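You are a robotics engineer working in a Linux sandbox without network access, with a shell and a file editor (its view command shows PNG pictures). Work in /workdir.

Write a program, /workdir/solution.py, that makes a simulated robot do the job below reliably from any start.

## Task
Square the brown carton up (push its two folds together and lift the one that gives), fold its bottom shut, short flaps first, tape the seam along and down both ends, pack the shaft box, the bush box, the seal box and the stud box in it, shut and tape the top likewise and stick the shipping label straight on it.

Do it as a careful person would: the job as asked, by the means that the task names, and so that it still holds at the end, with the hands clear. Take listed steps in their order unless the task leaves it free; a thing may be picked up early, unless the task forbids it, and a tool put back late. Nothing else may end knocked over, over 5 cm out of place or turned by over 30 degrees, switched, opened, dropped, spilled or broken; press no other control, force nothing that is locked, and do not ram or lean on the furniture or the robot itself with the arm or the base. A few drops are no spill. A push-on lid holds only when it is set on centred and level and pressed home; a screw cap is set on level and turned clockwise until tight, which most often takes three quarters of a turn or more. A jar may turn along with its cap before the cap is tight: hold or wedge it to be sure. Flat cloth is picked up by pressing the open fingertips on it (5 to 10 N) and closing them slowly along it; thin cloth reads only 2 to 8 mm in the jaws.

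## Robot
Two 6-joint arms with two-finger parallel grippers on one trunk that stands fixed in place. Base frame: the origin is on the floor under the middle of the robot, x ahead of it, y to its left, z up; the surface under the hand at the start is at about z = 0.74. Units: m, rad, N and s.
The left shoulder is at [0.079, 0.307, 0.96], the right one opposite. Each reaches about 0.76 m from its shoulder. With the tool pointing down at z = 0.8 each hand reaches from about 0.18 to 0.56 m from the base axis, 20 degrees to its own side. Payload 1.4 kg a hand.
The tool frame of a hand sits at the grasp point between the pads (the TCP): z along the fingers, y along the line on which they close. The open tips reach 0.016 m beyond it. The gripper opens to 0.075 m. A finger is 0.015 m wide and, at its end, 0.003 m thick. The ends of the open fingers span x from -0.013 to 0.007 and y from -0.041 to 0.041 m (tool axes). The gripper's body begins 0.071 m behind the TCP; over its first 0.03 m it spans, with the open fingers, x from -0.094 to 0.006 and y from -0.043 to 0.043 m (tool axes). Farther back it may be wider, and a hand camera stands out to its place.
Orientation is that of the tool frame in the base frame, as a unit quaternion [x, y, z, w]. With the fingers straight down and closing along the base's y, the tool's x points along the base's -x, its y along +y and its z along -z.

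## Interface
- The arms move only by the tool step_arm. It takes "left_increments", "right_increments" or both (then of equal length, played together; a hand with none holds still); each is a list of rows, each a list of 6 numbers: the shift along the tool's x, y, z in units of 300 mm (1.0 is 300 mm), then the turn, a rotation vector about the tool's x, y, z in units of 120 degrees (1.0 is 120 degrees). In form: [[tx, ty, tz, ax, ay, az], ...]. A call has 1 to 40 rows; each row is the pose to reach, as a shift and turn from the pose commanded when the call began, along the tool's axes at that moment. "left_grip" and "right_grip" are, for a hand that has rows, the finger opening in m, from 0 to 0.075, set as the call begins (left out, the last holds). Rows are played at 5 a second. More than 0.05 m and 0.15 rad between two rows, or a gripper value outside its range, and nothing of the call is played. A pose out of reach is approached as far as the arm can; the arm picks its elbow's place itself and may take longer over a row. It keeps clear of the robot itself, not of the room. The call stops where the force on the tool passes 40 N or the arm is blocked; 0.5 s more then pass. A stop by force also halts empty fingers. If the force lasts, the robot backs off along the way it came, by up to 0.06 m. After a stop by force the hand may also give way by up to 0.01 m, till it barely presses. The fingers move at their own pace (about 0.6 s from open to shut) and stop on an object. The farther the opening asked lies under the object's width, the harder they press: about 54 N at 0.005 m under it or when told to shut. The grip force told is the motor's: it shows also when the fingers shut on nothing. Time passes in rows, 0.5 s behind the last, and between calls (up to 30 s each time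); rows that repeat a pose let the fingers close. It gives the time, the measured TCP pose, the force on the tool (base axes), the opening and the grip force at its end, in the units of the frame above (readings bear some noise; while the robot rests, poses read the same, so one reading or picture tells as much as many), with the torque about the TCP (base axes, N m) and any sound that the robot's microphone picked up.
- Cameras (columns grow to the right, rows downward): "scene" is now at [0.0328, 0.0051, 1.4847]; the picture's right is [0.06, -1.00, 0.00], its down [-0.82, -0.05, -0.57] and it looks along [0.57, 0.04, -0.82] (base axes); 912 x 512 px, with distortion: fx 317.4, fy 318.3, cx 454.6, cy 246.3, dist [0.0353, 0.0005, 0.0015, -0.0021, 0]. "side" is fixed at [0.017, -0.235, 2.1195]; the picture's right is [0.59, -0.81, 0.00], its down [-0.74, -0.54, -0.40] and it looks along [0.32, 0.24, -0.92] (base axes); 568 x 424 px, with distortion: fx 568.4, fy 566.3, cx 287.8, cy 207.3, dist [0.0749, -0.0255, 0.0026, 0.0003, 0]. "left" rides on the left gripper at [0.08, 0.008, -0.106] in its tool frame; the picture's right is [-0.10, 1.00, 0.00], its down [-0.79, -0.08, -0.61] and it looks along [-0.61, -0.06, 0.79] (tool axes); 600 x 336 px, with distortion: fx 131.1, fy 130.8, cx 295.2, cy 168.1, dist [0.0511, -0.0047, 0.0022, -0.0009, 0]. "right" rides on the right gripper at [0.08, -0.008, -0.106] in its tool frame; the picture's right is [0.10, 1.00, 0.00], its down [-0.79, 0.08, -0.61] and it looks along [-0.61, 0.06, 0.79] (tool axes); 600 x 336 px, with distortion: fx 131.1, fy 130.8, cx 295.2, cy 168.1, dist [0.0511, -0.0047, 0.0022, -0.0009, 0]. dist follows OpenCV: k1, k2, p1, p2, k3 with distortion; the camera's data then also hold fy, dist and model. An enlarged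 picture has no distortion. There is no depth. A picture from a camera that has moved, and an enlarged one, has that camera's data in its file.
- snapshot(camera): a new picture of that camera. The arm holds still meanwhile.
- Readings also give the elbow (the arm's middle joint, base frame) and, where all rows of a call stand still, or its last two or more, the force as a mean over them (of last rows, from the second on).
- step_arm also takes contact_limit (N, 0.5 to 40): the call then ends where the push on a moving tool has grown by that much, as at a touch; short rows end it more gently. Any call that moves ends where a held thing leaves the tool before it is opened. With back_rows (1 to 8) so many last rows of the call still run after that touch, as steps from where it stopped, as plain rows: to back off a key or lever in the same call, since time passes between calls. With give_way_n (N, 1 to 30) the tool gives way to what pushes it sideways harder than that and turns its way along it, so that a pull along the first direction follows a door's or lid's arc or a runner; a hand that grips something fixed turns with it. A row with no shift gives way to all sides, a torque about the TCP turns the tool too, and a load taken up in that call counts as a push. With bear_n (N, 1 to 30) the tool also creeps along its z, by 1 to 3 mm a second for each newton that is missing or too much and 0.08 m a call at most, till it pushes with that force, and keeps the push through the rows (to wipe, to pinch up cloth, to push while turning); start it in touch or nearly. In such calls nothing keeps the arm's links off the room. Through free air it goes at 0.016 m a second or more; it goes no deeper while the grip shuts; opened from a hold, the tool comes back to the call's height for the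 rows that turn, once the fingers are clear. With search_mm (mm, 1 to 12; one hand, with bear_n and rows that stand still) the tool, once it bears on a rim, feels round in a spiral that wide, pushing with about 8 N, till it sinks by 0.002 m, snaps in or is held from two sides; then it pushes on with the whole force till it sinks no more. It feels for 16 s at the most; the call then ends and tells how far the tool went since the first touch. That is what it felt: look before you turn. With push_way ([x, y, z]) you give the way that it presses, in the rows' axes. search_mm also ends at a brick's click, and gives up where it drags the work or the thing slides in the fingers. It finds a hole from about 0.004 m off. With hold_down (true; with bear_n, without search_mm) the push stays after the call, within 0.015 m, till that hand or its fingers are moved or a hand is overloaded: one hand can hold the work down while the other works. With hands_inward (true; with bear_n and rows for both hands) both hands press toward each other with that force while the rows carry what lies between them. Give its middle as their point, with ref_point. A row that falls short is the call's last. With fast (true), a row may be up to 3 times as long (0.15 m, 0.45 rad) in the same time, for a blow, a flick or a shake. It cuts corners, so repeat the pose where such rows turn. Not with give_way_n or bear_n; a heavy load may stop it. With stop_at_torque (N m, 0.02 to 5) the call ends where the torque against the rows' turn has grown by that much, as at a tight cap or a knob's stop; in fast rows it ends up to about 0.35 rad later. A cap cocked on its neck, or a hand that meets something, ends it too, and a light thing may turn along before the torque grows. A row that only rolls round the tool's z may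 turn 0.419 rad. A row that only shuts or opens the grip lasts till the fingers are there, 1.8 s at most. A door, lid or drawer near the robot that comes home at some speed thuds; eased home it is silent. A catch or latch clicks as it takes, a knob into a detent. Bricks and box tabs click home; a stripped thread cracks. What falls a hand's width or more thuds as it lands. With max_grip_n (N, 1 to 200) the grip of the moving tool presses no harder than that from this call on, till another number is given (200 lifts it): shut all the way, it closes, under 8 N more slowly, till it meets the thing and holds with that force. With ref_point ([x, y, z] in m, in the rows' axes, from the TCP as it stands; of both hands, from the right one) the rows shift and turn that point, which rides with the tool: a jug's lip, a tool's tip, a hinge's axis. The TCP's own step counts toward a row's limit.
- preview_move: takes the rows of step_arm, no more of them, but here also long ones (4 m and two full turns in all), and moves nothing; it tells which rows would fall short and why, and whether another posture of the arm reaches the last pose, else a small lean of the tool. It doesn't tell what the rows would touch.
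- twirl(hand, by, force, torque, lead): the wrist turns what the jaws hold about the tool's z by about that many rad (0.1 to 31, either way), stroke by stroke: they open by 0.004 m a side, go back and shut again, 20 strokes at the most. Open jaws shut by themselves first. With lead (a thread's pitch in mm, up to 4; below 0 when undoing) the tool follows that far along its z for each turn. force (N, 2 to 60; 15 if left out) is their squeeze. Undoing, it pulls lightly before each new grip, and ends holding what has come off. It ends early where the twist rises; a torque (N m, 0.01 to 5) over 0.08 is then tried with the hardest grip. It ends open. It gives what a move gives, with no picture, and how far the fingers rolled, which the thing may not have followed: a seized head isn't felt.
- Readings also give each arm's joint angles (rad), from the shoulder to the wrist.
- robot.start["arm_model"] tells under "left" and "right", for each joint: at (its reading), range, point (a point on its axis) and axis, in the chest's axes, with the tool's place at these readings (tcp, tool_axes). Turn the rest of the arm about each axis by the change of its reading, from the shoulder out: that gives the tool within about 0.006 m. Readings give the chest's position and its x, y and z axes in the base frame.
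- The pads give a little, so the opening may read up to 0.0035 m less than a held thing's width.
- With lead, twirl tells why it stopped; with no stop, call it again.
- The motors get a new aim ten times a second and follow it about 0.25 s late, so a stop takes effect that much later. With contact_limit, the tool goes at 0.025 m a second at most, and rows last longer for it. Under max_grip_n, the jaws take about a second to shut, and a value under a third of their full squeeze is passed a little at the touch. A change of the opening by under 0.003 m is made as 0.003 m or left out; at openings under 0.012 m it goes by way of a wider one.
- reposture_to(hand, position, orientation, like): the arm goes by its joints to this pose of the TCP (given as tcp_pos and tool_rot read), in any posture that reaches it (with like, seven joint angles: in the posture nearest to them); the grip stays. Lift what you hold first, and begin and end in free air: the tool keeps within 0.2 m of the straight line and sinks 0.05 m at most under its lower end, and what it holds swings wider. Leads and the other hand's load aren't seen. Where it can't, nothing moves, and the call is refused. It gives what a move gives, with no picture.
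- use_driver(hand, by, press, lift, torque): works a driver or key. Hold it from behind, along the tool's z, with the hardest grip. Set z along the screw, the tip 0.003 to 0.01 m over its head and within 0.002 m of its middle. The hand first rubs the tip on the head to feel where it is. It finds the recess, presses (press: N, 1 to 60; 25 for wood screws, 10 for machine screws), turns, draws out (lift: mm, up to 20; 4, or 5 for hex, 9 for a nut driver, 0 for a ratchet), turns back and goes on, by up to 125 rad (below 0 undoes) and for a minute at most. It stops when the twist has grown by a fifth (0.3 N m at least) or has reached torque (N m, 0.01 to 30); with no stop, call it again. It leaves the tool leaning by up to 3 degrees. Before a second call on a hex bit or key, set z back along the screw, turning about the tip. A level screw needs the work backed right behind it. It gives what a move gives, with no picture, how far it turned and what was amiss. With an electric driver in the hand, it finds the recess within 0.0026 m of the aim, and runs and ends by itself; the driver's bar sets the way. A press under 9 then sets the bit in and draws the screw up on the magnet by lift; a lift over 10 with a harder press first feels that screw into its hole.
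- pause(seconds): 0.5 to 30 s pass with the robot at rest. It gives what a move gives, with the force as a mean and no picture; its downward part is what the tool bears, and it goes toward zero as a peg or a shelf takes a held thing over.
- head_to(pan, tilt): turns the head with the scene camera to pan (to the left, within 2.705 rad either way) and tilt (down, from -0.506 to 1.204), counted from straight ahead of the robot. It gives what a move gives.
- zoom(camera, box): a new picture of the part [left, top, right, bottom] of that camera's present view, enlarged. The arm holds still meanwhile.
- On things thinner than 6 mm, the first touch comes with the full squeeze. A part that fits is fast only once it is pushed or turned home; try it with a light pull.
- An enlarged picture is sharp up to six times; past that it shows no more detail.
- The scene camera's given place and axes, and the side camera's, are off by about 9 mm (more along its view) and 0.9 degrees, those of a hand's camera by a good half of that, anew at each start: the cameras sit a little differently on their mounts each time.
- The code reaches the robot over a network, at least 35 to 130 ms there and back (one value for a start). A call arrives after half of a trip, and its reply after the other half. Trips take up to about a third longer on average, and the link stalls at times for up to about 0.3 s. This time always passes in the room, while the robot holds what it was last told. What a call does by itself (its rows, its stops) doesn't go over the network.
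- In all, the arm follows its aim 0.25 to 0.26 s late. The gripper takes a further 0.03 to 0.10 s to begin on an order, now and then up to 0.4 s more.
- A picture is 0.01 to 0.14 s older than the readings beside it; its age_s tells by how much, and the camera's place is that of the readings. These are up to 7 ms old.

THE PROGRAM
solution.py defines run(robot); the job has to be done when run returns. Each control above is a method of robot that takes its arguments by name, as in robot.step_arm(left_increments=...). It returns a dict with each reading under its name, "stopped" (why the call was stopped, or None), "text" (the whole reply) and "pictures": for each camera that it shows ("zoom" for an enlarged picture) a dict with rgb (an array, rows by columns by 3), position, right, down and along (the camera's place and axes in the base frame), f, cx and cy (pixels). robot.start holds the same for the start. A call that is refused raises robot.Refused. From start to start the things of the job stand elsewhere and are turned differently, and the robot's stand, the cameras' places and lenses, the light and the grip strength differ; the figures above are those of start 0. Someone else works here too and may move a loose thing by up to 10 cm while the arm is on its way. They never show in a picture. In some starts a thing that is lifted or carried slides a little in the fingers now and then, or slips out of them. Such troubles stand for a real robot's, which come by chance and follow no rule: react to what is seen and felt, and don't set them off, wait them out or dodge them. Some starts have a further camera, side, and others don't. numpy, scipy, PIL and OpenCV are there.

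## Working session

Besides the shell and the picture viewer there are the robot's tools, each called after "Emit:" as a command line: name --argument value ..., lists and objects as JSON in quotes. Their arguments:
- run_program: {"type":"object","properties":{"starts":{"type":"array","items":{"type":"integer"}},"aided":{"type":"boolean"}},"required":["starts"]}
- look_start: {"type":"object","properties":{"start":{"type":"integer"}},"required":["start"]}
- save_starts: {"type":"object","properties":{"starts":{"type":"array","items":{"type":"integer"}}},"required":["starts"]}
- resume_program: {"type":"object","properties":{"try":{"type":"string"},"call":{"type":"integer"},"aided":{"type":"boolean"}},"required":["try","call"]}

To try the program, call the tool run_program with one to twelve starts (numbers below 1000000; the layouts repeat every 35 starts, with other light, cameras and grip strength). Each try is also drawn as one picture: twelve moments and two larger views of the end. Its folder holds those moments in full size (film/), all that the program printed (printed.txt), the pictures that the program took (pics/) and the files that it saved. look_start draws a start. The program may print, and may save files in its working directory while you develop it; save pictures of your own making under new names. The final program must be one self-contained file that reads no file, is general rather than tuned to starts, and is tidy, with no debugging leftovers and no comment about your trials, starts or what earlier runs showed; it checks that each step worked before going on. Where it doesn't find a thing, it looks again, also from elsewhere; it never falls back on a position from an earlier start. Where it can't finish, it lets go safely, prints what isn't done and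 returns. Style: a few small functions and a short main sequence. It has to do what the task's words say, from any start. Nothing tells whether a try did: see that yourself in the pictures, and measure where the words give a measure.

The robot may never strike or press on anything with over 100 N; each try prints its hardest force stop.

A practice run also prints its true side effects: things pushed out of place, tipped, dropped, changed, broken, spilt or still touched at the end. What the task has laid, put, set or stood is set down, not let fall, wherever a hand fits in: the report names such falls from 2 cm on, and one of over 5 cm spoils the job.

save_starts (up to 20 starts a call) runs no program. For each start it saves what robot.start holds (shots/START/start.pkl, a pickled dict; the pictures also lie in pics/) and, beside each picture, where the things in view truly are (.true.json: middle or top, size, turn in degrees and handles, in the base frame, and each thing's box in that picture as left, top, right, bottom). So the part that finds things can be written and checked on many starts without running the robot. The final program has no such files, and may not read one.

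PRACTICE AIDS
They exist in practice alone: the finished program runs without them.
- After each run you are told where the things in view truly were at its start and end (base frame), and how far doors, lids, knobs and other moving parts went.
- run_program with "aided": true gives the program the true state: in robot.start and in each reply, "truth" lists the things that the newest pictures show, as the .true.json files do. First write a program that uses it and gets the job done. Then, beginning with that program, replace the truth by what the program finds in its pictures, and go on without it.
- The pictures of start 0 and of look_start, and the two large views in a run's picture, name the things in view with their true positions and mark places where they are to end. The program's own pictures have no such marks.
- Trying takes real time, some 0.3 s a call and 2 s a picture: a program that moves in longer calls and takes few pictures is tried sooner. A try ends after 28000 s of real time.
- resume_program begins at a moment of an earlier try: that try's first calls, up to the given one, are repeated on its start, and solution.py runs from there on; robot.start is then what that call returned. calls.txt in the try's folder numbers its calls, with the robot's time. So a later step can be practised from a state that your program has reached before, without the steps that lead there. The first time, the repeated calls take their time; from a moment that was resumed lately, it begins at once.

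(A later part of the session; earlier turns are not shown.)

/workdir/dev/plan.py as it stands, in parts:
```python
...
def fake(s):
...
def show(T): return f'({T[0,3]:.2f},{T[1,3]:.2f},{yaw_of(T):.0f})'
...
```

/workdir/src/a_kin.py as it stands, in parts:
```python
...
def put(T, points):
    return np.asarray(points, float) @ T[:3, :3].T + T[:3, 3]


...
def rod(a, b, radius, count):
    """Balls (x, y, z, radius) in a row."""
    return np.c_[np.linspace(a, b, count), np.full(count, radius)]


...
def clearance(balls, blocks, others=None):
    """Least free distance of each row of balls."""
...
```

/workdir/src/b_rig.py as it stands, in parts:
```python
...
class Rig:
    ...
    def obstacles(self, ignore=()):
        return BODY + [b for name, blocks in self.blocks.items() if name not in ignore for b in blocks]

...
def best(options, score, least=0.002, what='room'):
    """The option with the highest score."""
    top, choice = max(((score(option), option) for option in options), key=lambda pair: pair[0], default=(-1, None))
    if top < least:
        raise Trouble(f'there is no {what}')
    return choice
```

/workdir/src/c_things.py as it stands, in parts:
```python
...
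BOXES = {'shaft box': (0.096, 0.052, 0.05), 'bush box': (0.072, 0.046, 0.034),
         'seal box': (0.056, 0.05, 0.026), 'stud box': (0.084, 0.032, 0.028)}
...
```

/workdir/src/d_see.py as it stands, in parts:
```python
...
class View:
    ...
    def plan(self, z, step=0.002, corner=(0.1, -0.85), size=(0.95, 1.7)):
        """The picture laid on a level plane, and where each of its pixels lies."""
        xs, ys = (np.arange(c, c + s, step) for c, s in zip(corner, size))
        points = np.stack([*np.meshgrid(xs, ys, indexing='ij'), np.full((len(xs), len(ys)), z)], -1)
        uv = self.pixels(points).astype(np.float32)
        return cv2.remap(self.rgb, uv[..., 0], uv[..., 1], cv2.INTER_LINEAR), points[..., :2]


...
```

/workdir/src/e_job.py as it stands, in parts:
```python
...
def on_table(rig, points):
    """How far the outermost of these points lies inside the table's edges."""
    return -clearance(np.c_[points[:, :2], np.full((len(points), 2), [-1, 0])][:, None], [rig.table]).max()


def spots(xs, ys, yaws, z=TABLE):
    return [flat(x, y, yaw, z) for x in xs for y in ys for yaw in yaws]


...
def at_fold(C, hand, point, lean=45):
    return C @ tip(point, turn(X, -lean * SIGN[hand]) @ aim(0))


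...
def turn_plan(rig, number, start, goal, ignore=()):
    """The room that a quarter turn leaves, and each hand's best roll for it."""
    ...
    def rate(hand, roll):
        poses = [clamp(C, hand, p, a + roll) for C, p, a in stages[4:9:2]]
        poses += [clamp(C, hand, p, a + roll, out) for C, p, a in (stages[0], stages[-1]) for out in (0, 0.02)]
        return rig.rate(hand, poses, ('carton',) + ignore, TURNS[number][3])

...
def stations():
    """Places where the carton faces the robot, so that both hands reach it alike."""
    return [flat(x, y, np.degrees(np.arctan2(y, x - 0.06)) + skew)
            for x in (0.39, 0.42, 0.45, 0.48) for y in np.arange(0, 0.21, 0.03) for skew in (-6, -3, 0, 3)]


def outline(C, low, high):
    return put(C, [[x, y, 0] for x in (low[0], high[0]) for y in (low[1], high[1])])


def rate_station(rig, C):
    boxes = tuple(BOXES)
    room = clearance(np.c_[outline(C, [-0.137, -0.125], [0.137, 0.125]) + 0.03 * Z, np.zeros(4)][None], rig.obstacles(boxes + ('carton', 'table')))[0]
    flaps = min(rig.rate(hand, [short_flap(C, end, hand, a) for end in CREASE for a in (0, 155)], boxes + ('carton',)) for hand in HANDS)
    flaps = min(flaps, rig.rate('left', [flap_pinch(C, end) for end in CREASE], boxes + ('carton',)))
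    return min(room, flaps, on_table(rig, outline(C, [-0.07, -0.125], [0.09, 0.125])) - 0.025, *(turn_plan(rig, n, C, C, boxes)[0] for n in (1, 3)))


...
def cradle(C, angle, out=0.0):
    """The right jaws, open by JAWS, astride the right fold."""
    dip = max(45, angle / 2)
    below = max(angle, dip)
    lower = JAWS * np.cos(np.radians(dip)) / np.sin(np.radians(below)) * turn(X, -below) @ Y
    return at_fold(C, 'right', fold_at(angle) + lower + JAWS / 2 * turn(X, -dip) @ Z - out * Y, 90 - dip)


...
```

```bash
cd /workdir && sed -n 1,360p src/e_job.py
```

```text
# ---------------------------------------------------------------- picking and placing

def pick(rig, hand, name, grasp, width, force):
    """Takes a thing by this grasp (a pose in its frame) and lifts it a little; False if the jaws missed it."""
    T = rig.places[name] @ grasp
    rig.travel(hand, moved(T, 0.075 * Z), min(0.075, width + 0.03))
    rig.track({hand: [moved(T, 0.045 * Z), T]}, cap=3)
    rig.grip(hand, 0, force)
    rig.shift(**{hand: 0.035 * Z})
    if abs(rig.opening(hand) - width) > 0.007:
        rig.move({hand: T})
        rig.grip(hand, 0.075)
        rig.shift(**{hand: 0.08 * Z})
        return False
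    rig.load[hand] = balls_of(name, np.linalg.inv(grasp))
    del rig.blocks[name]
    return True


def release(rig, hand, name, place, spread=0.03):
    rig.grip(hand, min(0.075, rig.opening(hand) + spread))
    rig.load[hand] = NOTHING
    note(rig, name, place)


def set_down(rig, hand, name, grasp, place):
    T = place @ grasp
    rig.travel(hand, moved(T, 0.04 * Z), step=0.03)
    rig.track({hand: moved(T, 0.015 * Z)}, tries=2)
    rig.move({hand: [moved(rig.told[hand], -0.015 * Z), moved(T, -0.002 * Z)]}, 0.008)
    release(rig, hand, name, place)
    rig.shift(**{hand: 0.075 * Z})


def on_table(rig, points):
    """How far the outermost of these points lies inside the table's edges."""
    return -clearance(np.c_[points[:, :2], np.full((len(points), 2), [-1, 0])][:, None], [rig.table]).max()


def spots(xs, ys, yaws, z=TABLE):
    return [flat(x, y, yaw, z) for x in xs for y in ys for yaw in yaws]


def drag(rig, start, goal, height, reach):
    """Slides the carton with a fingertip of each hand pressed on its top; reach gives their places along it."""
    path = [between(start, goal, s) for s in np.linspace(0, 1, 9)]
    touches = {}
    for hand, along in zip(HANDS, reach):
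        options = [[tip(put(T, [0, along, height]), aim(azimuth, lean)) for T in path]
                   for azimuth in (0, -30 * SIGN[hand], -60 * SIGN[hand]) for lean in (10, 25, 40)]
        touches[hand] = best(options, lambda poses: min(0.025, rig.rate(hand, [moved(T, 0.03 * Z) for T in poses[::4]])))
    for hand, poses in touches.items():
        rig.travel(hand, moved(poses[0], 0.04 * Z), 0)
    rig.track({hand: moved(poses[0], 0.012 * Z) for hand, poses in touches.items()}, cap=3)
    rig.move({hand: poses[0] for hand, poses in touches.items()}, 0.01)
    way = {hand: unit(tip_of(poses[-1]) - tip_of(poses[0]) + 1e-6 * Z) for hand, poses in touches.items()}
    rig.move({hand: [pushing(hand, poses[0], -4 * Z)] + [pushing(hand, T, 2 * way[hand] - 4 * Z) for T in poses]
              for hand, poses in touches.items()}, 0.01)
    rig.shift(left=0.05 * Z, right=0.05 * Z)


# ---------------------------------------------------------------- the gun

TAPING_GRASP = pose(HANDLE, aim(180))


def plain_grasp(lean):
    return pose(HANDLE, aim(0, lean))


def gun_room(rig, place, grasps):
    """Room to spare for the gun at this place, and for the hand at these grasps."""
    balls = balls_of('gun', moved(place, 0.012 * Z))
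    room = clearance(balls[None], rig.obstacles(('gun', 'table')))[0]
    return min(room, on_table(rig, balls[6:]), *(rig.rate('right', moved(place @ G, 0.01 * Z), ('gun',), 0.05) for G in grasps))


def take_gun(rig, grasp):
    for _ in range(3):
        find_gun(rig)
        if pick(rig, 'right', 'gun', grasp, 0.022, 200):
            return
        rig.retire('right')
    raise Trouble('the tape gun could not be taken')


def turning_place(rig, height, lean):
    """Where on the carton the gun can lie so that the hand can take it either way round."""
    C = rig.places['carton']
    places = [pose(put(C, [x, y, height]), turn(Z, yaw)) @ pose([-0.03, 0, 0])
              for x in (-0.03, 0) for y in np.arange(-0.21 if height < 0.05 else -0.06, 0.04, 0.03) for yaw in range(-100, -20, 10)]
    return best(places, lambda T: min(rig.rate('right', moved(T @ G, 0.02 * Z), ('gun', 'carton'), 0.05) for G in (plain_grasp(lean), TAPING_GRASP)))


def park_gun(rig):
    """Lays the gun, held for taping, as far to the right as there is room."""
    places = spots(np.arange(0.25, 0.6, 0.03), np.arange(-0.63, -0.1, 0.03), range(75, 300, 15))
    places = sorted((T for T in places if margin('right', T @ TAPING_GRASP) > 0.12), key=lambda T: balls_of('gun', T)[:, 1].max())
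    place = next((T for T in places if gun_room(rig, T, [TAPING_GRASP]) > 0.012), None)
    if place is None:
        raise Trouble('there is no room for the tape gun')
    set_down(rig, 'right', 'gun', TAPING_GRASP, place)


def home_lean(rig):
    return best((0, 15, 30), lambda lean: min(0.015, rig.rate('right', rig.places['gun home'] @ plain_grasp(lean), ('gun', 'table'))))


def ready_gun(rig):
    """Turns the gun round, since the wrist can tape with it only when it holds it back to front."""
    lean = home_lean(rig)
    place = turning_place(rig, 0.012, lean)
    take_gun(rig, plain_grasp(lean))
    set_down(rig, 'right', 'gun', plain_grasp(lean), place)
    take_gun(rig, TAPING_GRASP)
    park_gun(rig)


def return_gun(rig):
    lean = home_lean(rig)
    set_down(rig, 'right', 'gun', TAPING_GRASP, turning_place(rig, CREASE['top'] + 0.003, lean))
    take_gun(rig, plain_grasp(lean))
    set_down(rig, 'right', 'gun', plain_grasp(lean), rig.places['gun home'])


# ---------------------------------------------------------------- squaring and turning

def at_fold(C, hand, point, lean=45):
    return C @ tip(point, turn(X, -lean * SIGN[hand]) @ aim(0))


def fold_at(angle):
    """The right fold of the carton as it is opened."""
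    return np.array([0, -0.12, 0.004]) + 0.168 * turn(X, -angle) @ -Y


def clamp(C, hand, centre, pitch, out=0.0):
    """Fingertips against an end wall."""
    R = turn(Y, pitch) @ axes(turn(X, -78 * SIGN[hand]) @ -Z, Z)
    return C @ tip(centre + (0.12 + out) * SIGN[hand] * Y - 0.005 * R[:, 0], R)


# For each quarter turn: the tilts (0 is bottom up), how far the bottom reaches, the grip point and the jaws' opening.
TURNS = {1: ((-90, 0), DEPTH + FLAP, np.array([0, 0, 0.02]), 0.05),
         2: ((0, -90), DEPTH + 0.004, np.array([0.02, 0, 0]), 0.05),
         3: ((-90, -180), DEPTH + 0.004, np.array([0.02, 0, 0.01]), 0.035)}


def quarter_turn(number, start, goal):
    """Frames, grip points and angles by which the carton is turned."""
    tilts, bottom, grip, _ = TURNS[number]

    def height(tilt):
        up = np.cos(np.radians(tilt))
        return max(-up * bottom, up * (DEPTH + FLAP)) + 0.089 * abs(np.sin(np.radians(tilt)))

    shares = np.r_[0, np.linspace(0, 1, 10), 1]
    lifts = np.r_[0, np.full(10, 0.02), 0]
    turned = shares * (tilts[1] - tilts[0])
    return [(between(start, goal, s), (height(tilts[0] + a) + lift) * Z + turn(Y, a) @ grip, a + 90 * (number > 1))
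            for s, a, lift in zip(shares, turned, lifts)]


def turn_plan(rig, number, start, goal, ignore=()):
    """The room that a quarter turn leaves, and each hand's best roll for it."""
    stages, rolls, spare = quarter_turn(number, start, goal), {}, 1

    def rate(hand, roll):
        poses = [clamp(C, hand, p, a + roll) for C, p, a in stages[4:9:2]]
        poses += [clamp(C, hand, p, a + roll, out) for C, p, a in (stages[0], stages[-1]) for out in (0, 0.02)]
        return rig.rate(hand, poses, ('carton',) + ignore, TURNS[number][3])

    for hand in HANDS[::-1]:
        room, rolls[hand] = max((rate(hand, roll), roll) for roll in (-90, -75, -60, -45))
        spare = min(spare, room)
        if spare < -0.01:
            break
    return spare, rolls


def stations():
    """Places where the carton faces the robot, so that both hands reach it alike."""
    return [flat(x, y, np.degrees(np.arctan2(y, x - 0.06)) + skew)
            for x in (0.39, 0.42, 0.45, 0.48) for y in np.arange(0, 0.21, 0.03) for skew in (-6, -3, 0, 3)]


def outline(C, low, high):
    return put(C, [[x, y, 0] for x in (low[0], high[0]) for y in (low[1], high[1])])


def rate_station(rig, C):
    boxes = tuple(BOXES)
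    room = clearance(np.c_[outline(C, [-0.137, -0.125], [0.137, 0.125]) + 0.03 * Z, np.zeros(4)][None], rig.obstacles(boxes + ('carton', 'table')))[0]
    flaps = min(rig.rate(hand, [short_flap(C, end, hand, a) for end in CREASE for a in (0, 155)], boxes + ('carton',)) for hand in HANDS)
    flaps = min(flaps, rig.rate('left', [flap_pinch(C, end) for end in CREASE], boxes + ('carton',)))
    return min(room, flaps, on_table(rig, outline(C, [-0.07, -0.125], [0.09, 0.125])) - 0.025, *(turn_plan(rig, n, C, C, boxes)[0] for n in (1, 3)))


def rate_squaring(rig, C, station):
    boxes = tuple(BOXES)
    poses = {'left': [at_fold(C, 'left', [0, 0.14, 0.02]), at_fold(C, 'left', [0, 0.12, 0.03], 62)],
             'right': [at_fold(C, 'right', [0, -0.31, 0.02]), cradle(C, 10, 0.06), cradle(C, 90), cradle(C, 135)]}
    rim = np.vstack([rod([x, -0.29, 0.02], [x, 0.12, 0.02], 0, 9) for x in (-0.137, 0, 0.137)])
    room = clearance(np.c_[put(C, rim[:, :3]), rim[:, 3]][None], rig.obstacles(boxes + ('carton', 'table')))[0]
    spare = min(room, on_table(rig, outline(C, [-0.05, -0.29], [0.05, 0.14])) - 0.01,
                *(rig.rate(hand, poses[hand], boxes + ('carton', 'table')) for hand in HANDS))
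    return spare if spare < 0 else min(spare, turn_plan(rig, 1, C, station, boxes)[0])


def choose_places(rig):
    """Where the carton is squared, and where it is turned and packed."""
    station = best(stations(), lambda C: min(rate_station(rig, C), 0.015) + 0.01 * (0.3 - C[1, 3]), 0)
    now = rig.places['carton']
    options = spots(np.arange(0.38, 0.52, 0.03), np.arange(0.04, 0.3, 0.03), range(-5, 30, 8))
    rig.places['station'] = station
    rig.places['squaring'] = best(options, lambda C: min(rate_squaring(rig, C, station), 0.015) + 0.01 * (0.3 - gap(C, now)[0]), 0)


LEFT_FOLD = np.array([0, 0.121, 0])


def squeeze(C, right, fold, force, left_lean=45):
    """Commands under which the right hand, at this pose, pushes its fold toward the left fingertip."""
    way = C[:3, :3] @ unit(LEFT_FOLD - fold) * force
    return {'left': pushing('left', at_fold(C, 'left', LEFT_FOLD, left_lean), -way * [1, 1, 0] - 3 * Z),
            'right': pushing('right', right, way + (fold[2] > 0.009) * Z)}


def crack_open(rig, C, height):
    """Pushes the folds together and lifts the right one a little, so that it stays ajar."""
    edge = np.array([0, -0.291, height])

    def poses(out, up=0.0):
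        return {hand: at_fold(C, hand, p + out * SIGN[hand] * Y + up * Z) for hand, p in zip(HANDS, (LEFT_FOLD, edge))}

    for hand, T in poses(0.018, 0.04).items():
        rig.travel(hand, T, 0)
    rig.move({hand: [poses(0.018)[hand], poses(0)[hand]] for hand in HANDS}, 0.008)
    for fold, force in ((edge, 23), (edge + 0.01 * Z, 23), (edge + 0.025 * Z, 23), (fold_at(16), 15), (fold_at(22), 11), (fold_at(28), 8)):
        rig.move(squeeze(C, at_fold(C, 'right', fold), fold, force), 0.01, wait=2 * (force > 20))
        log('crack', force, find_shear(rig, C))
    rig.move({'left': [at_fold(C, 'left', LEFT_FOLD)] * 2,
              'right': [at_fold(C, 'right', fold_at(10) - 0.005 * Y), at_fold(C, 'right', fold_at(6) - 0.035 * Y)]}, 0.01)
    log('cracked', find_shear(rig, C))


def cradle(C, angle, out=0.0):
    """The right jaws, open by JAWS, astride the right fold."""
    dip = max(45, angle / 2)
    below = max(angle, dip)
    lower = JAWS * np.cos(np.radians(dip)) / np.sin(np.radians(below)) * turn(X, -below) @ Y
    return at_fold(C, 'right', fold_at(angle) + lower + JAWS / 2 * turn(X, -dip) @ Z - out * Y, 90 - dip)


JAWS = 0.028


def lift_fold(rig, C, angles):
    steps = [squeeze(C, cradle(C, a), fold_at(a), np.interp(a, [10, 16, 22, 30, 45, 90], [18, 15, 12, 9, 6.5, 4.5]),
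                     np.interp(a, [75, 105], [45, 62])) for a in angles]
    rig.move({hand: [step[hand] for step in steps] for hand in HANDS}, 0.009)
    log('lift', angles[-1], find_shear(rig, C), rig.at('right')[:3, 3] - cradle(C, angles[-1])[:3, 3], tip_of(rig.at('left')) - put(C, LEFT_FOLD))


def square_up(rig):
    """Opens the carton and bends it past square, so that it springs back to square."""
    for height in (0.002, 0.005, 0.0, 0.008):
        C = find_carton(rig, 'flat')
        crack_open(rig, C, height)
        rig.move({'right': [cradle(C, 10, 0.06), cradle(C, 10, 0.06)]}, 0.02, grip={'right': 0.07})
        rig.move({'right': cradle(C, 10)}, 0.012)
        rig.grip('right', JAWS)
        for angles in ((11,), (16,), (22,), (30,), (45,)):
            lift_fold(rig, C, angles)
        if gap(rig.at('right'), cradle(C, 45))[0] < 0.016:
            break
        rig.move({'left': at_fold(C, 'left', LEFT_FOLD), 'right': cradle(C, 25, 0.02)}, 0.01)
        rig.move({'right': [cradle(C, 10, 0.01), cradle(C, 10, 0.06)]}, 0.01)
        rig.shift(left=0.05 * Z, right=0.05 * Z)
    else:
        raise Trouble('the carton would not open')
    for angles in ((60, 75), (90, 105), (120,), (135,)):
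        lift_fold(rig, C, angles)
    rig.call('pause', seconds=30)
    rig.move({'right': [cradle(C, a) for a in (120, 105, 90)] + [backed(cradle(C, 85), 0.04)],
              'left': [at_fold(C, 'left', LEFT_FOLD + [0, out, 0.002], 62) for out in (0, 0, 0.005, 0.03)]}, 0.01)
    rig.shift(left=C[:3, :3] @ [0, 0.03, 0.06])
    log('square', find_shear(rig, C))
    if abs(find_shear(rig, C) - 90) > 15:
        raise Trouble('the carton is not square')


def turn_over(rig, number, before, after):
    """Turns the carton by a quarter between both hands and sets it down at the station."""
    start = find_carton(rig, before)
    spare, rolls = turn_plan(rig, number, start, rig.places['station'])
    log('turn', number, spare, rolls)
    if spare < -0.01:
        raise Trouble('the carton stands where it cannot be turned')
    plan = quarter_turn(number, start, rig.places['station'])

    def poses(stages, out=0.0, force=0.0):
        return {hand: [pushing(hand, clamp(C, hand, p, a + rolls[hand], out), -force * SIGN[hand] * C[:3, 1]) for C, p, a in stages] for hand in HANDS}

    for hand, (T,) in poses(plan[:1], 0.02).items():
        rig.travel(hand, T, TURNS[number][3])
    rig.move(poses(plan[:1]), 0.012)
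    rig.move(poses(plan[:1] + plan, force=6), 0.01)
    rig.move(poses(plan[-1:], 0.003), 0.006)
    rig.move(poses(plan[-1:], 0.025))
    note(rig, 'carton', rig.places['station'], after)


# ---------------------------------------------------------------- the flaps

def short_flap(C, end, hand, angle, out=0.0):
    """A fingertip on the outside of the short flap on this hand's side."""
    side = SIGN[hand]
    point = [0, side * (LENGTH + out), CREASE[end] - 0.0035] + 0.066 * turn(X, side * angle) @ Z
    return C @ tip(point, aim(-90 * side, np.interp(angle, [70, 130], [45, 15])))


def long_flap(C, end, hand, angle, out=0.003):
    """A fingertip on the outside of a long flap: the left one on the far flap, the right one on the near flap."""
    side = SIGN[hand]
    point = [side * WIDTH, side * 0.035, CREASE[end]] + turn(Y, -side * angle) @ [side * out, 0, 0.072]
    azimuth, leans = (-125, [50, 35]) if hand == 'left' else (15, [65, 40])
    return C @ tip(point, aim(azimuth, np.interp(angle, [0, 90], leans)))


def flap_pinch(C, end):
    """The left jaws round the free edge of the upright far flap."""
    return C @ pose([WIDTH, 0.06, CREASE[end] + 0.073], aim(-90, 62 if end == 'bottom' else 48))


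def fold_short_flaps(rig, end):
    """Bends both flaps far in and holds them, since card springs back; over the boxes the left one is held level."""
    C = find_carton(rig, end + ' open')
    deepest = {'left': 155 if end == 'bottom' else 97, 'right': 155}
    for hand in HANDS:
        rig.travel(hand, short_flap(C, end, hand, 0, 0.04), 0)
    rig.move({hand: [short_flap(C, end, hand, min(a, deepest[hand])) for a in range(0, 156, 5)] for hand in HANDS}, 0.02)
    rig.call('pause', seconds=30)
    for hand in HANDS[::-1]:
        if hand == 'left' and end == 'top':
            trap_short_flaps(rig, C)
        rig.move({hand: [short_flap(C, end, hand, a) for a in np.linspace(deepest[hand], 45, 8)] + [short_flap(C, end, hand, 30, 0.07)]})


def trap_short_flaps(rig, C):
    rig.travel('right', long_flap(C, 'top', 'right', 0, 0.035))
    rig.track({'right': [long_flap(C, 'top', 'right', a) for a in range(0, 61, 10)]}, cap=6)
    rig.move({'right': [long_flap(C, 'top', 'right', 40), long_flap(C, 'top', 'right', 20, 0.05)]})


def swing_to(rig, end, goal):
    """Slides and turns the open carton by its far flap."""
    for _ in range(3):
```

```bash
cd /workdir && sed -n 360,700p src/e_job.py; cat dev/plan.py dev/lib.py
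```

```text
    for _ in range(3):
        C = find_carton(rig, end + ' open')
        distance, angle = gap(C, goal)
        if distance < 0.015 and angle < 0.08:
            break
        rig.travel('left', backed(flap_pinch(C, end), 0.075), 0.07)
        rig.track({'left': [backed(flap_pinch(C, end), 0.045), flap_pinch(C, end)]}, cap=3)
        rig.grip('left', 0)
        rig.track({'left': [flap_pinch(between(C, goal, s), end) for s in (0.2, 0.4, 0.6, 0.8, 1, 1)]}, cap=6, step=0.012)
        rig.grip('left', 0.05)
        rig.shift(left=-0.08 * rig.at('left')[:3, 2])
        note(rig, 'carton', goal, end + ' open')
    return find_carton(rig, end + ' open')


def fold_long_flaps(rig, end):
    """Turns the carton to where it is taped, and bends both long flaps down."""
    rig.retire('right')
    C = swing_to(rig, end, taping_place(rig, end))
    for hand in HANDS[::-1]:
        rig.travel(hand, long_flap(C, end, hand, 0, 0.035), 0)
    for hand in HANDS[::-1]:
        rig.track({hand: [long_flap(C, end, hand, a) for a in (0, 10, 20, 30, 45, 60, 70, 80, 88, 88)]}, cap=10)
    rig.call('pause', seconds=30)
    rig.move({hand: [long_flap(C, end, hand, a) for a in (75, 62, 50)] + [long_flap(C, end, hand, 35, 0.05)] for hand in HANDS}, 0.02)
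    note(rig, 'carton', C, end + ' ajar')


# ---------------------------------------------------------------- taping

def gun_on(C, end, along, up, tilt):
    """The right hand's pose with the roller's middle at this place on the seam's plane."""
    R = turn(X, tilt) @ np.column_stack([-Z, -Y, -X])
    return C @ pose([0, along, CREASE[end] + 0.0035 + up] - R @ ROLLER, R) @ TAPING_GRASP


def press_on(C, end, across, along, azimuth, lean, up=0.0):
    return C @ tip([across, along, CREASE[end] + 0.0035 + up], aim(azimuth, lean))


STROKE = ((-0.17, -0.06, -3), (-0.135, 0.012, -3), (0, 0.012, -25), (0.12, 0.012, -48), (0.137, -0.065, -48), (0.15, -0.06, -22))


def side_hold(rig, C, end):
    """How the left hand best holds the carton while the gun goes down its left end, and the room it has then."""
    gun = np.vstack([hand_balls(0.022), balls_of('gun', np.linalg.inv(TAPING_GRASP))])
    right = arm_balls('right', np.array([joints('right', gun_on(C, end, *at)) for at in STROKE[2:]]), gun).reshape(-1, 4)
    holds = [(0.066, along, azimuth - yaw_of(C), lean) for along in (0.04, 0.08) for azimuth in (-100, -85, -70) for lean in (55, 70)]
    holds = [hold for hold in holds if margin('left', press_on(C, end, *hold)) > 0.1]
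    rooms = [clearance(arm_balls('left', joints('left', press_on(C, end, *hold)), hand_balls(0.03)), [], right)[0] for hold in holds]
    return max(zip(rooms, holds), default=(-1, None))


def taping_place(rig, end):
    def score(C):
        ignore = ('carton', 'table') + tuple(BOXES)
        rim = np.c_[outline(C, [-0.09, -0.125], [0.09, 0.125]) + 0.03 * Z, np.zeros(4)]
        spare = min(0.025, on_table(rig, rim) - 0.01, clearance(rim[None], rig.obstacles(ignore))[0] - 0.01,
                    rig.rate('right', [gun_on(C, end, *at) for at in STROKE], ignore, 0.022, balls_of('gun', np.linalg.inv(TAPING_GRASP))),
                    rig.rate('left', flap_pinch(C, end), ignore),
                    *(rig.rate(hand, [long_flap(C, end, hand, 0, 0.035), long_flap(C, end, hand, 88)], ignore) for hand in HANDS))
        return spare if spare < 0 else min(spare, side_hold(rig, C, end)[0] - 0.01) + 0.002 * (1 - gap(C, rig.places['station'])[1])

    return best(spots(np.arange(0.42, 0.55, 0.03), np.arange(-0.03, 0.16, 0.03), range(45, 76, 10)), score, 0)


def hold_down(rig, C, end, hold, opening, heights):
    rig.travel('left', press_on(C, end, *hold, heights[0]), opening)
    rig.track({'left': [press_on(C, end, *hold, up) for up in heights[1:]]}, cap=8)
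    rig.move({'left': pushing('left', press_on(C, end, *hold), -14 * Z)}, 0.01)


def roll(rig, C, end, path, push):
    """Runs the roller through the path's places (along, up, tilt), pushing along and up with these forces."""
    rows = []
    for at in path:
        T = moved(gun_on(C, end, *at), -rig.roller_error)
        gun = T @ np.linalg.inv(TAPING_GRASP)
        lead = lead_for('right', T, C[:3, :3] @ np.r_[0, push], put(gun, ROLLER)) + lead_for('right', T, 4.5 * Z, put(gun, [0.03, 0, 0.029]))
        rows.append(tool('right', joints('right', T) + lead))
    rig.move({'right': rows}, 0.008)
    log('roll', path[-1], push, roller_report(rig, C, end), rig.heard[-12:])


def tape(rig, end):
    """Lays one strip up the right end, along the seam and down the left end, and cuts it."""
    take_gun(rig, TAPING_GRASP)
    C = find_carton(rig, end + ' ajar')
    hold_down(rig, C, end, (0, 0.07, -90, 60), 0.055, (0.085, 0.05, 0.035, 0.02, 0.01, 0))
    C = find_carton(rig, end + ' shut')
    rig.travel('right', gun_on(C, end, -0.175, -0.06, -3), step=0.03)
    rig.roller_error, rig.heard = np.zeros(3), ''
    roll(rig, C, end, [(-0.17, -0.06, -3)], (0, 0))
    rig.roller_error = find_roller(rig) - put(gun_on(C, end, -0.17, -0.06, -3) @ np.linalg.inv(TAPING_GRASP), ROLLER)
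    roll(rig, C, end, [(-0.16, -0.06, -3), (-0.137, -0.06, -3)], (0, 0))
    roll(rig, C, end, [(-0.137, -0.06, -3)], (6, 0))
    roll(rig, C, end, [(-0.137, -0.003, -3)], (6, 0))
    roll(rig, C, end, [(-0.133, 0.009, -3)], (4, -4))
    roll(rig, C, end, [(-0.122, 0.0125, -5), (-0.02, 0.0125, -15)], (0, -7))
    rig.shift(left=0.05 * Z)
    hold_down(rig, C, end, side_hold(rig, C, end)[1], 0.03, (0.04, 0.01))
    roll(rig, C, end, [(0.06, 0.0125, -40), (0.122, 0.0125, -48)], (0, -7))
    roll(rig, C, end, [(0.133, 0.009, -48)], (-4, -4))
    roll(rig, C, end, [(0.137, -0.003, -48)], (-6, 0))
    roll(rig, C, end, [(0.137, -0.06, -48)], (-6, 0))
    roll(rig, C, end, [(0.137, -0.06, -20)], (-5, 0))
    roll(rig, C, end, [(0.165, -0.055, -25), (0.17, 0.04, -35)], (0, 0))
    rig.shift(left=0.05 * Z)
    rig.retire('left')


def upend(rig):
    """Brings the carton, taped at the bottom, back to the station and stands it upright."""
    park_gun(rig)
    for _ in range(3):
        C, goal = find_carton(rig, 'bottom shut'), rig.places['station']
        if turn_plan(rig, 2, C, goal)[0] > 0.004:
            break
        drag(rig, C, goal, CREASE['bottom'] + 0.003, (0.08, -0.08))
    turn_over(rig, 2, 'bottom shut', 'lying')
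    turn_over(rig, 3, 'lying', 'top open')


# ---------------------------------------------------------------- the boxes

def box_grasp(name, azimuth, lean, along=0.0):
    return pose([along, 0, max(0.021, BOXES[name][2] - 0.016)], aim(azimuth, lean))


def busy_zones(rig):
    """Where the carton and the hands will need the table."""
    S, A = rig.places['squaring'], rig.places['station']
    path = [block(between(rig.places['carton'], S, s), [-0.145, -0.3, 0], [0.145, 0.13, 0.2]) for s in (0, 0.5, 1)]
    return path + [block(S, [-0.05, 0, 0], [0.11, 0.25, 0.2]), block(A, [-0.17, -0.3, 0], [0.17, 0.16, 0.2]),
                   block(A, [-0.1, 0, 0], [0.1, 0.26, 0.2]), block(pose([0.48, 0.05, TABLE]), [-0.17, -0.25, 0], [0.17, 0.2, 0.2])]


def box_room(rig, name, place, grasp, zones):
    balls = balls_of(name, moved(place, 0.005 * Z))
    return min(clearance(balls[None], zones)[0], on_table(rig, balls) - 0.02,
               clearance(balls[None], rig.obstacles((name, 'table', 'carton')))[0] - 0.022,
               rig.rate('left', moved(place @ grasp, 0.01 * Z), (name,), 0.075))


def pull_nearer(rig, name):
    """Slides a box that is out of the jaws' reach toward the arm with the fingertips on its top."""
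    B = rig.places[name]
    away = unit((B[:3, 3] - shoulder('left')) * [1, 1, 0])
    top = put(B, BOXES[name][2] * Z) + 0.008 * away
    azimuth = np.degrees(np.arctan2(away[1], away[0]))
    T = best([tip(top, aim(azimuth, lean)) for lean in range(20, 71, 5)], lambda T: min(0.012, rig.rate('left', moved(T, 0.02 * Z), (name,))), 0)
    others = rig.obstacles((name, 'table', 'carton'))
    ways = [distance * turn(Z, a) @ -away for distance in (0.12, 0.08, 0.05) for a in (0, -25, 25, -50, 50)]
    way = best(ways, lambda way: min(0.008, *(clearance(balls_of(name, moved(B, s * way))[None], others)[0] for s in (0.3, 0.6, 1))), -0.01)
    rig.travel('left', moved(T, 0.03 * Z), 0.025)
    rig.track({'left': moved(T, 0.012 * Z)}, cap=3, tries=2)
    rig.move({'left': [T, pushing('left', T, -4 * Z), pushing('left', moved(T, way), 3 * unit(way) - 4 * Z)]}, 0.008)
    rig.shift(left=0.05 * Z)


def usable_grasps(rig, name, leans, along=0.0):
    """Those of the grasps with these leans that the arm can make at the box, the best first."""
    grasps = [pose(R=turn(Z, flip)) @ box_grasp(name, 0, lean, along) for lean in leans for flip in (0, 180)]
    rated = [(rig.rate('left', [moved(rig.places[name] @ G, up * Z) for up in (0.005, 0.07)], (name,), min(0.075, BOXES[name][1] + 0.03)), G) for G in grasps]
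    return [G for spare, G in sorted(rated, key=lambda pair: -min(pair[0], 0.008)) if spare > 0.002]


def shift_box(rig, name, zones):
    """Takes a box to the nearest free place outside the zones, lying so that it can be packed from there."""
    for grasp in usable_grasps(rig, name, (0, 15, -15, 30, 45)):
        B = rig.places[name]
        flip = pose(R=turn(Z, 180 * (grasp[0, 0] > 0)))
        places = sorted(spots(np.arange(0.2, 0.56, 0.025), np.arange(0.3, 0.78, 0.025), (0, -30, 30, -60, -90)), key=lambda T: gap(T, B)[0])
        for place in places:
            if (box_room(rig, name, place @ flip, grasp, zones) > 0.004
                    and margin('left', moved(place @ box_grasp(name, 0, *PACKING[name][2:]), 0.06 * Z)) > 0.08):
                if pick(rig, 'left', name, grasp, BOXES[name][1], 15):
                    set_down(rig, 'left', name, grasp, place @ flip)
                return
    pull_nearer(rig, name)


def clear_table(rig):
    """Moves the boxes out of the way and slides the flat carton to where it can be squared."""
    choose_places(rig)
    zones = busy_zones(rig)
    for _ in range(12):
        in_the_way = [name for name in BOXES if clearance(balls_of(name, find_box(rig, name))[None], zones)[0] < -0.005]
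        if not in_the_way:
            break
        shift_box(rig, min(in_the_way, key=lambda name: (not usable_grasps(rig, name, (0, 15, -15, 30, 45)), rig.places[name][0, 3])), zones)
    else:
        raise Trouble('the boxes could not be moved out of the way')
    for _ in range(4):
        C = find_carton(rig, 'flat')
        if rate_squaring(rig, C, rig.places['station']) > 0.004 and gap(C, rig.places['squaring'])[0] < 0.025:
            return
        drag(rig, C, rig.places['squaring'], 0.01, (0.04, -0.2))
    raise Trouble('the flat carton could not be slid into place')


# For each box: its place across and along the carton, the hand's lean and where along the box it grips.
PACKING = {'shaft box': (0.036, 0.066, -26, 0.012), 'bush box': (-0.036, 0.078, -32, 0.012),
           'seal box': (0.036, -0.022, 14, 0.004), 'stud box': (-0.036, -0.012, 12, 0.008)}


def pack(rig, name):
    across, along, lean, offset = PACKING[name]
    for _ in range(6):
        find_box(rig, name)
        grasps = usable_grasps(rig, name, (lean,), offset)
        if not grasps:
            shift_box(rig, name, [block(rig.places['carton'], [-0.14, -0.3, 0], [0.14, 0.2, 0.2])])
        elif pick(rig, 'left', name, grasps[0], BOXES[name][1], 15):
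            break
    else:
        raise Trouble(f'the {name} could not be taken')
    C = find_carton(rig, 'top open')

    def inside(x, y, z):
        return C @ flat(x, y, -90, z) @ box_grasp(name, 0, lean, offset)

    rig.travel('left', inside(0, along - 0.015, 0.205), step=0.03)
    rig.track({'left': [inside(0, along - 0.015, 0.2), inside(0, along - 0.015, 0.075), inside(across, along - 0.012, 0.07),
                        inside(across, along - 0.012, 0.02), inside(across, along, 0.016)]}, cap=6)
    rig.move({'left': inside(across, along, 0.004)}, 0.006)
    release(rig, 'left', name, C @ flat(across, along, -90, 0.007), 0.012)
    rig.move({'left': [inside(across, along - 0.005, 0.07), inside(0, along - 0.015, 0.08), inside(0, along - 0.015, 0.21)]})


# ---------------------------------------------------------------- the label

def label_grasp(pitch, skew, roll, along=-0.042, up=0.0):
    """The jaws above and below the label's free end, in the label's frame."""
    return tip([along, 0, up], turn(Y, pitch) @ turn(Z, skew) @ aim(0, 90, roll))


def under_label(pitch, skew, roll):
    """The open jaws with the lower fingertip under the label's free end."""
    p = np.radians(pitch)
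    return label_grasp(pitch, skew, roll, -0.042 + 0.02 * np.sin(p), 0.02 * np.cos(p) - 0.015 * np.tan(p) - 0.006)


def label_places(C):
    return [C @ flat(side * 0.045, 0, way, CREASE['top'] + 0.0035) for side in (-1, 1) for way in (90, -90)]


def label_plan(rig, places):
    """Cost, pitch, skew and roll for taking the label, and its place, the pitch and the left hand's aim for sticking it."""
    plans = [(999,)]
    for skew in range(-45, 46, 15):
        for roll in (90, -90):
            def reaches(pitch):
                T = rig.places['label'] @ under_label(pitch, skew, roll)
                return rig.rate('right', [T, backed(T, 0.035), moved(T, 0.06 * Z)], ('feeder',), 0.04) > 0.005

            pitch = next(filter(reaches, range(10, 56, 5)), None)
            for P in places if pitch else ():
                for slope in (30, 40):
                    T = P @ label_grasp(slope, skew, roll, up=0.008)
                    if rig.rate('right', [T, moved(T, 0.07 * Z), moved(T, -0.04 * P[:3, 0])], ('carton',), 0.01) > 0.008:
                        right = arm_balls('right', joints('right', T), hand_balls(0))[0]
                        for R in (aim(azimuth, lean) for azimuth in (-40, -70, -10) for lean in (25, 45)):
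                            presses = [tip(put(P, [x, 0, 0.02]), R) for x in (0.045, 0.01, -0.045)]
                            balls = arm_balls('left', np.array([joints('left', press) for press in presses[:2]]), hand_balls(0))
                            if rig.rate('left', presses, ('carton',)) > 0.008 and clearance(balls, [], right).min() > 0.015:
                                plans.append((max(pitch, 20) + 0.2 * abs(skew) + 0.3 * slope, pitch, skew, roll, P, slope, R))
                                break
    return min(plans, key=lambda plan: plan[0])


def take_label(rig, pitch, skew, roll):
    F = find_label(rig)
    T = F @ under_label(pitch, skew, roll)
    feeder = rig.blocks['feeder']
    rig.blocks['feeder'] = [block(F, [-0.03, -0.06, -0.075], [0.085, 0.06, 0])]
    rig.travel('right', backed(T, 0.04), 0.04)
    rig.track({'right': [backed(T, 0.03), T]}, cap=3, step=0.008)
    p = np.radians(pitch)
    T = moved(rig.told['right'], 0.015 * np.tan(p) * Z)
    rig.move({'right': T}, 0.008)
    rig.move({'right': moved(T, -0.02 * np.sin(p) * F[:3, 0])}, 0.005, grip={'right': 0}, wait=5, max_grip_n=30)
    rig.move({'right': moved(rig.told['right'], 0.1 * Z)}, 0.012)
    rig.blocks['feeder'] = feeder


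def press_label(rig, P, R, places):
    """Presses the label on with the left fingertip, spot by spot; the fingertip stays on the last."""
    rows = []
    for x in places:
        T = tip(put(P, [x, 0, 0]), R)
        rows += [moved(T, 0.015 * Z), T, pushing('left', T, -6 * Z), pushing('left', T, -6.1 * Z), T, moved(T, 0.015 * Z)]
    rig.move({'left': rows[:-2]}, 0.012)


def stick_label(rig, places=None):
    cost, pitch, skew, roll, P, slope, R = label_plan(rig, places or label_places(find_carton(rig, 'top shut')))
    log('label plan', cost, pitch, skew, roll, P[:3, 3], yaw_of(P), slope)
    take_label(rig, pitch, skew, roll)
    aimed = P
    rig.load['right'] = np.array([[0, 0, 0.04, 0.035]])
    rig.travel('right', P @ label_grasp(slope, skew, roll, up=0.09), step=0.025)
    rig.load['right'] = NOTHING
    for _ in range(4):
        rig.track({'right': [aimed @ label_grasp(slope, skew, roll, up=up) for up in (0.05, 0.012)]}, cap=3, step=0.01)
        lies = find_held_label(rig, P)
        log('label lies', lies[:2, 3] - P[:2, 3], wrap(yaw_of(lies) - yaw_of(P)))
        if gap(lies, P)[0] < 0.005 and gap(lies, P)[1] < 0.025:
            break
        aimed = P @ np.linalg.inv(lies) @ aimed
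        rig.move({'right': moved(rig.told['right'], 0.04 * Z)})
    rig.travel('left', tip(put(P, [0.045, 0, 0.03]), R), 0)
    press_label(rig, lies, R, (0.045, 0.025, 0.008))
    rig.grip('right', 0.012)
    rig.move({'right': [moved(rig.told['right'], 0.004 * Z - 0.04 * P[:3, 0]), moved(rig.told['right'], 0.05 * Z - 0.06 * P[:3, 0])]}, 0.008)
    rig.retire('right')
    rig.shift(left=0.015 * Z)
    press_label(rig, lies, R, (-0.012, -0.03, -0.047))
    rig.shift(left=0.05 * Z)
    rig.retire('left')
    lies = find_held_label(rig, P)
    log('label ends', lies[:2, 3] - P[:2, 3], wrap(yaw_of(lies) - yaw_of(P)))


STEPS = (
    ('looking over the table', survey),
    ('readying the tape gun', ready_gun),
    ('clearing the table', clear_table),
    ('squaring the carton', square_up),
    ('turning it bottom up', lambda rig: turn_over(rig, 1, 'lying', 'bottom open')),
    ('folding the short bottom flaps', lambda rig: fold_short_flaps(rig, 'bottom')),
    ('folding the long bottom flaps', lambda rig: fold_long_flaps(rig, 'bottom')),
    ('taping the bottom', lambda rig: tape(rig, 'bottom')),
    ('turning it upright', upend),
    *((f'packing the {name}', lambda rig, name=name: pack(rig, name)) for name in BOXES),
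    ('folding the short top flaps', lambda rig: fold_short_flaps(rig, 'top')),
    ('folding the long top flaps', lambda rig: fold_long_flaps(rig, 'top')),
    ('taping the top', lambda rig: tape(rig, 'top')),
    ('putting the tape gun back', return_gun),
    ('sticking the label on', stick_label),
)
import sys,time; sys.path.insert(0,'/workdir/dev')
exec(open('/workdir/dev/lib.py').read())
def true_pose(x): return flat(*x['centre'][:2], x['yaw'], x['foot_top_z'][0])
exec(open('/workdir/dev/aid.py').read().split('def true_tube')[1].join(['def true_tube','']).split('def need')[0])
def fake(s):
    T,d=pickle.load(open(f'/workdir/runs/064_start{s}/data.pk','rb')); t={k.replace('brown carton ',''):v for k,v in T.items()}
    r=Fake(); r.mount=np.eye(4); find_table(r,View(d['wide']))
    lb=t['shipping label']; note(r,'feeder',flat(*lb['centre'][:2], lb['yaw'] + 90) @ pose([0.026, 0, 0]))
    r.places['gun home']=note(r,'gun',true_pose(t['red tape gun']))
    f=true_tube(t); yaw=np.degrees(np.arctan2(-f['l'][0], f['l'][1])); note(r,'carton',flat(*f['c'][:2], yaw)@pose([0,0.087,0]),'flat')
    for b in BOXES:
        if b in t: note(r,b,true_pose(t[b]))
    return r
def show(T): return f'({T[0,3]:.2f},{T[1,3]:.2f},{yaw_of(T):.0f})'
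if __name__=='__main__':
  for s in (0,1,3,6,10,11,13,14,15,23,34):
    t0=time.time(); log=lambda *a:0
    try: r=fake(s)
    except KeyError as e: print(s,e); continue
    out=[s,'carton',show(r.places['carton']),'gun',show(r.places['gun']),'feeder',show(r.places['feeder'])]
    try:
        lean=home_lean(r); out+=['lean',lean]; out+=['turn',show(turning_place(r,0.012,lean))]
        del r.blocks['gun']
        def set_down(rig,hand,name,grasp,place): note(rig,name,place)
        park_gun(r); out+=['park',show(r.places['gun'])]
        choose_places(r); out+=['station',show(r.places['station']),round(rate_station(r,r.places['station']),3),'sq',show(r.places['squaring']),round(rate_squaring(r,r.places['squaring'],r.places['station']),3)]
        del r.blocks['gun']
        out+=['tape',show(taping_place(r,'bottom')),show(taping_place(r,'top'))]
    except Trouble as e: out+=['FAIL',e]
    print(*out,f'{time.time()-t0:.1f}s')
import glob, json, pickle, sys
import numpy as np
from PIL import Image
for f in sorted(glob.glob('/workdir/src/*.py')):
    if 'e_job' in f and 'survey' not in globals(): survey=None
    exec(open(f).read())
np.set_printoptions(precision=3, suppress=True, linewidth=200)
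log=print
def pic(f):
    c=json.load(open(f[:-4]+'.json')); c['rgb']=np.array(Image.open(f).convert('RGB')); return c
class Fake(Rig):
    def __init__(s):
        s.blocks={}; s.places={}; s.load={h:np.zeros((0,4)) for h in HANDS}; s.now={'left_opening':0.075,'right_opening':0.075}
```

```bash
cd /workdir && nproc && cat > /tmp/t1.py <<'EOF'
import sys; sys.argv=['x']
exec(open('/workdir/dev/plan.py').read().split("if __name__")[0])
log=lambda *a:0
for s in (0,13,23,34,1):
    r=fake(s); del r.blocks['gun']
    station = best(stations(), lambda C: min(rate_station(r, C), 0.015) + 0.01 * (0.3 - C[1, 3]), 0)
    print(s,'station',show(station),rate_station(r,station),'near',r.table[0][0,3]-r.table[1][0])
    boxes=tuple(BOXES); out=[]
    for C in spots(np.arange(0.38, 0.55, 0.02), np.arange(0.0, 0.3, 0.03), range(-13, 30, 6)):
        L=r.rate('left',[at_fold(C, 'left', [0, 0.14, 0.02]), at_fold(C, 'left', [0, 0.12, 0.03], 62)],boxes+('carton','table'))
        R=[r.rate('right',T,boxes+('carton','table')) for T in (at_fold(C, 'right', [0, -0.31, 0.02]), cradle(C, 10, 0.06), cradle(C, 90), cradle(C, 135))]
        rim = np.vstack([rod([x, -0.29, 0.02], [x, 0.12, 0.02], 0, 9) for x in (-0.137, 0, 0.137)])
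        room = clearance(np.c_[put(C, rim[:, :3]), rim[:, 3]][None], r.obstacles(boxes + ('carton', 'table')))[0]
        ot=on_table(r, outline(C, [-0.05, -0.29], [0.05, 0.14])) - 0.01
        v=[L,*R,room,ot]
        if min(v)>-0.002 or min(v[:4]+v[5:])>0: v.append(turn_plan(r,1,C,station,boxes)[0]); out.append((min(v),show(C),np.array(v)))
    for o in sorted(out,key=lambda o:-o[0])[:4]: print('  ',round(o[0],4),o[1],o[2])
EOF
python3 /tmp/t1.py
```

```text
2
0 station (0.42,0.12,15) 0.0039197732082553866 near 0.2560000000000001
   -1.0083 (0.38,0.12,17) [ 0.044  0.022  0.02   0.047 -1.008  0.067  0.025  0.007]
   -1.0152 (0.38,0.18,-7) [ 0.008  0.015  0.01   0.099 -1.002  0.063  0.029 -1.015]
   -1.02 (0.38,0.15,11) [ 0.05   0.021  0.016  0.071 -1.02   0.074  0.038  0.012]
   -1.02 (0.38,0.15,17) [ 0.044  0.022  0.025  0.049 -1.02   0.067  0.025  0.009]
13 station (0.45,0.06,9) 0.007867412157066114 near 0.3080000000000002
   0.0099 (0.40,0.00,-1) [0.045 0.013 0.017 0.075 0.069 0.011 0.027 0.01 ]
   0.009 (0.40,0.12,5) [0.049 0.02  0.015 0.081 0.015 0.101 0.02  0.009]
   0.0069 (0.38,0.00,-1) [0.046 0.031 0.034 0.077 0.074 0.018 0.007 0.008]
   0.0035 (0.40,0.03,-1) [0.046 0.003 0.008 0.078 0.066 0.038 0.027 0.006]
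23 station (0.39,0.03,-1) 0.0036985846038393375 near 0.27249600000000007
   -1.0125 (0.38,0.06,-7) [ 0.049  0.004  0.004  0.085  0.075  0.006  0.013 -1.013]
   -1.0186 (0.40,0.15,-7) [ 0.013  0.004  0.003  0.094  0.017  0.079  0.033 -1.019]
   -1.0194 (0.38,0.15,-7) [ 0.02   0.023  0.023  0.095  0.04   0.063  0.013 -1.019]
   -1.02 (0.38,0.15,17) [ 0.044  0.01   0.005  0.049 -1.02   0.067  0.009  0.005]
34 station (0.42,0.12,12) 0.0039197732082552755 near 0.22000000000000008
   -1.0144 (0.40,0.15,-7) [ 0.013  0.008  0.003  0.094  0.017  0.079  0.085 -1.014]
   -1.0191 (0.38,0.18,-7) [ 0.008  0.044  0.039  0.099 -1.002  0.063  0.065 -1.019]
   -1.0194 (0.38,0.15,-7) [ 0.02   0.017  0.013  0.095  0.04   0.063  0.065 -1.019]
   -1.02 (0.38,0.18,-1) [ 0.025  0.029  0.024  0.092 -1.02   0.088  0.095 -1.012]
1 station (0.45,0.00,0) 0.010514214340237405 near 0.32000000000000023
   0.01 (0.44,0.03,5) [0.046 0.032 0.03  0.053 0.042 0.139 0.048 0.01 ]
   0.01 (0.46,0.03,5) [0.046 0.022 0.019 0.045 0.015 0.136 0.068 0.01 ]
   0.0098 (0.40,0.00,-1) [0.045 0.046 0.044 0.075 0.069 0.106 0.015 0.01 ]
   0.0098 (0.42,0.00,-1) [0.045 0.041 0.039 0.071 0.063 0.125 0.035 0.01 ]
```

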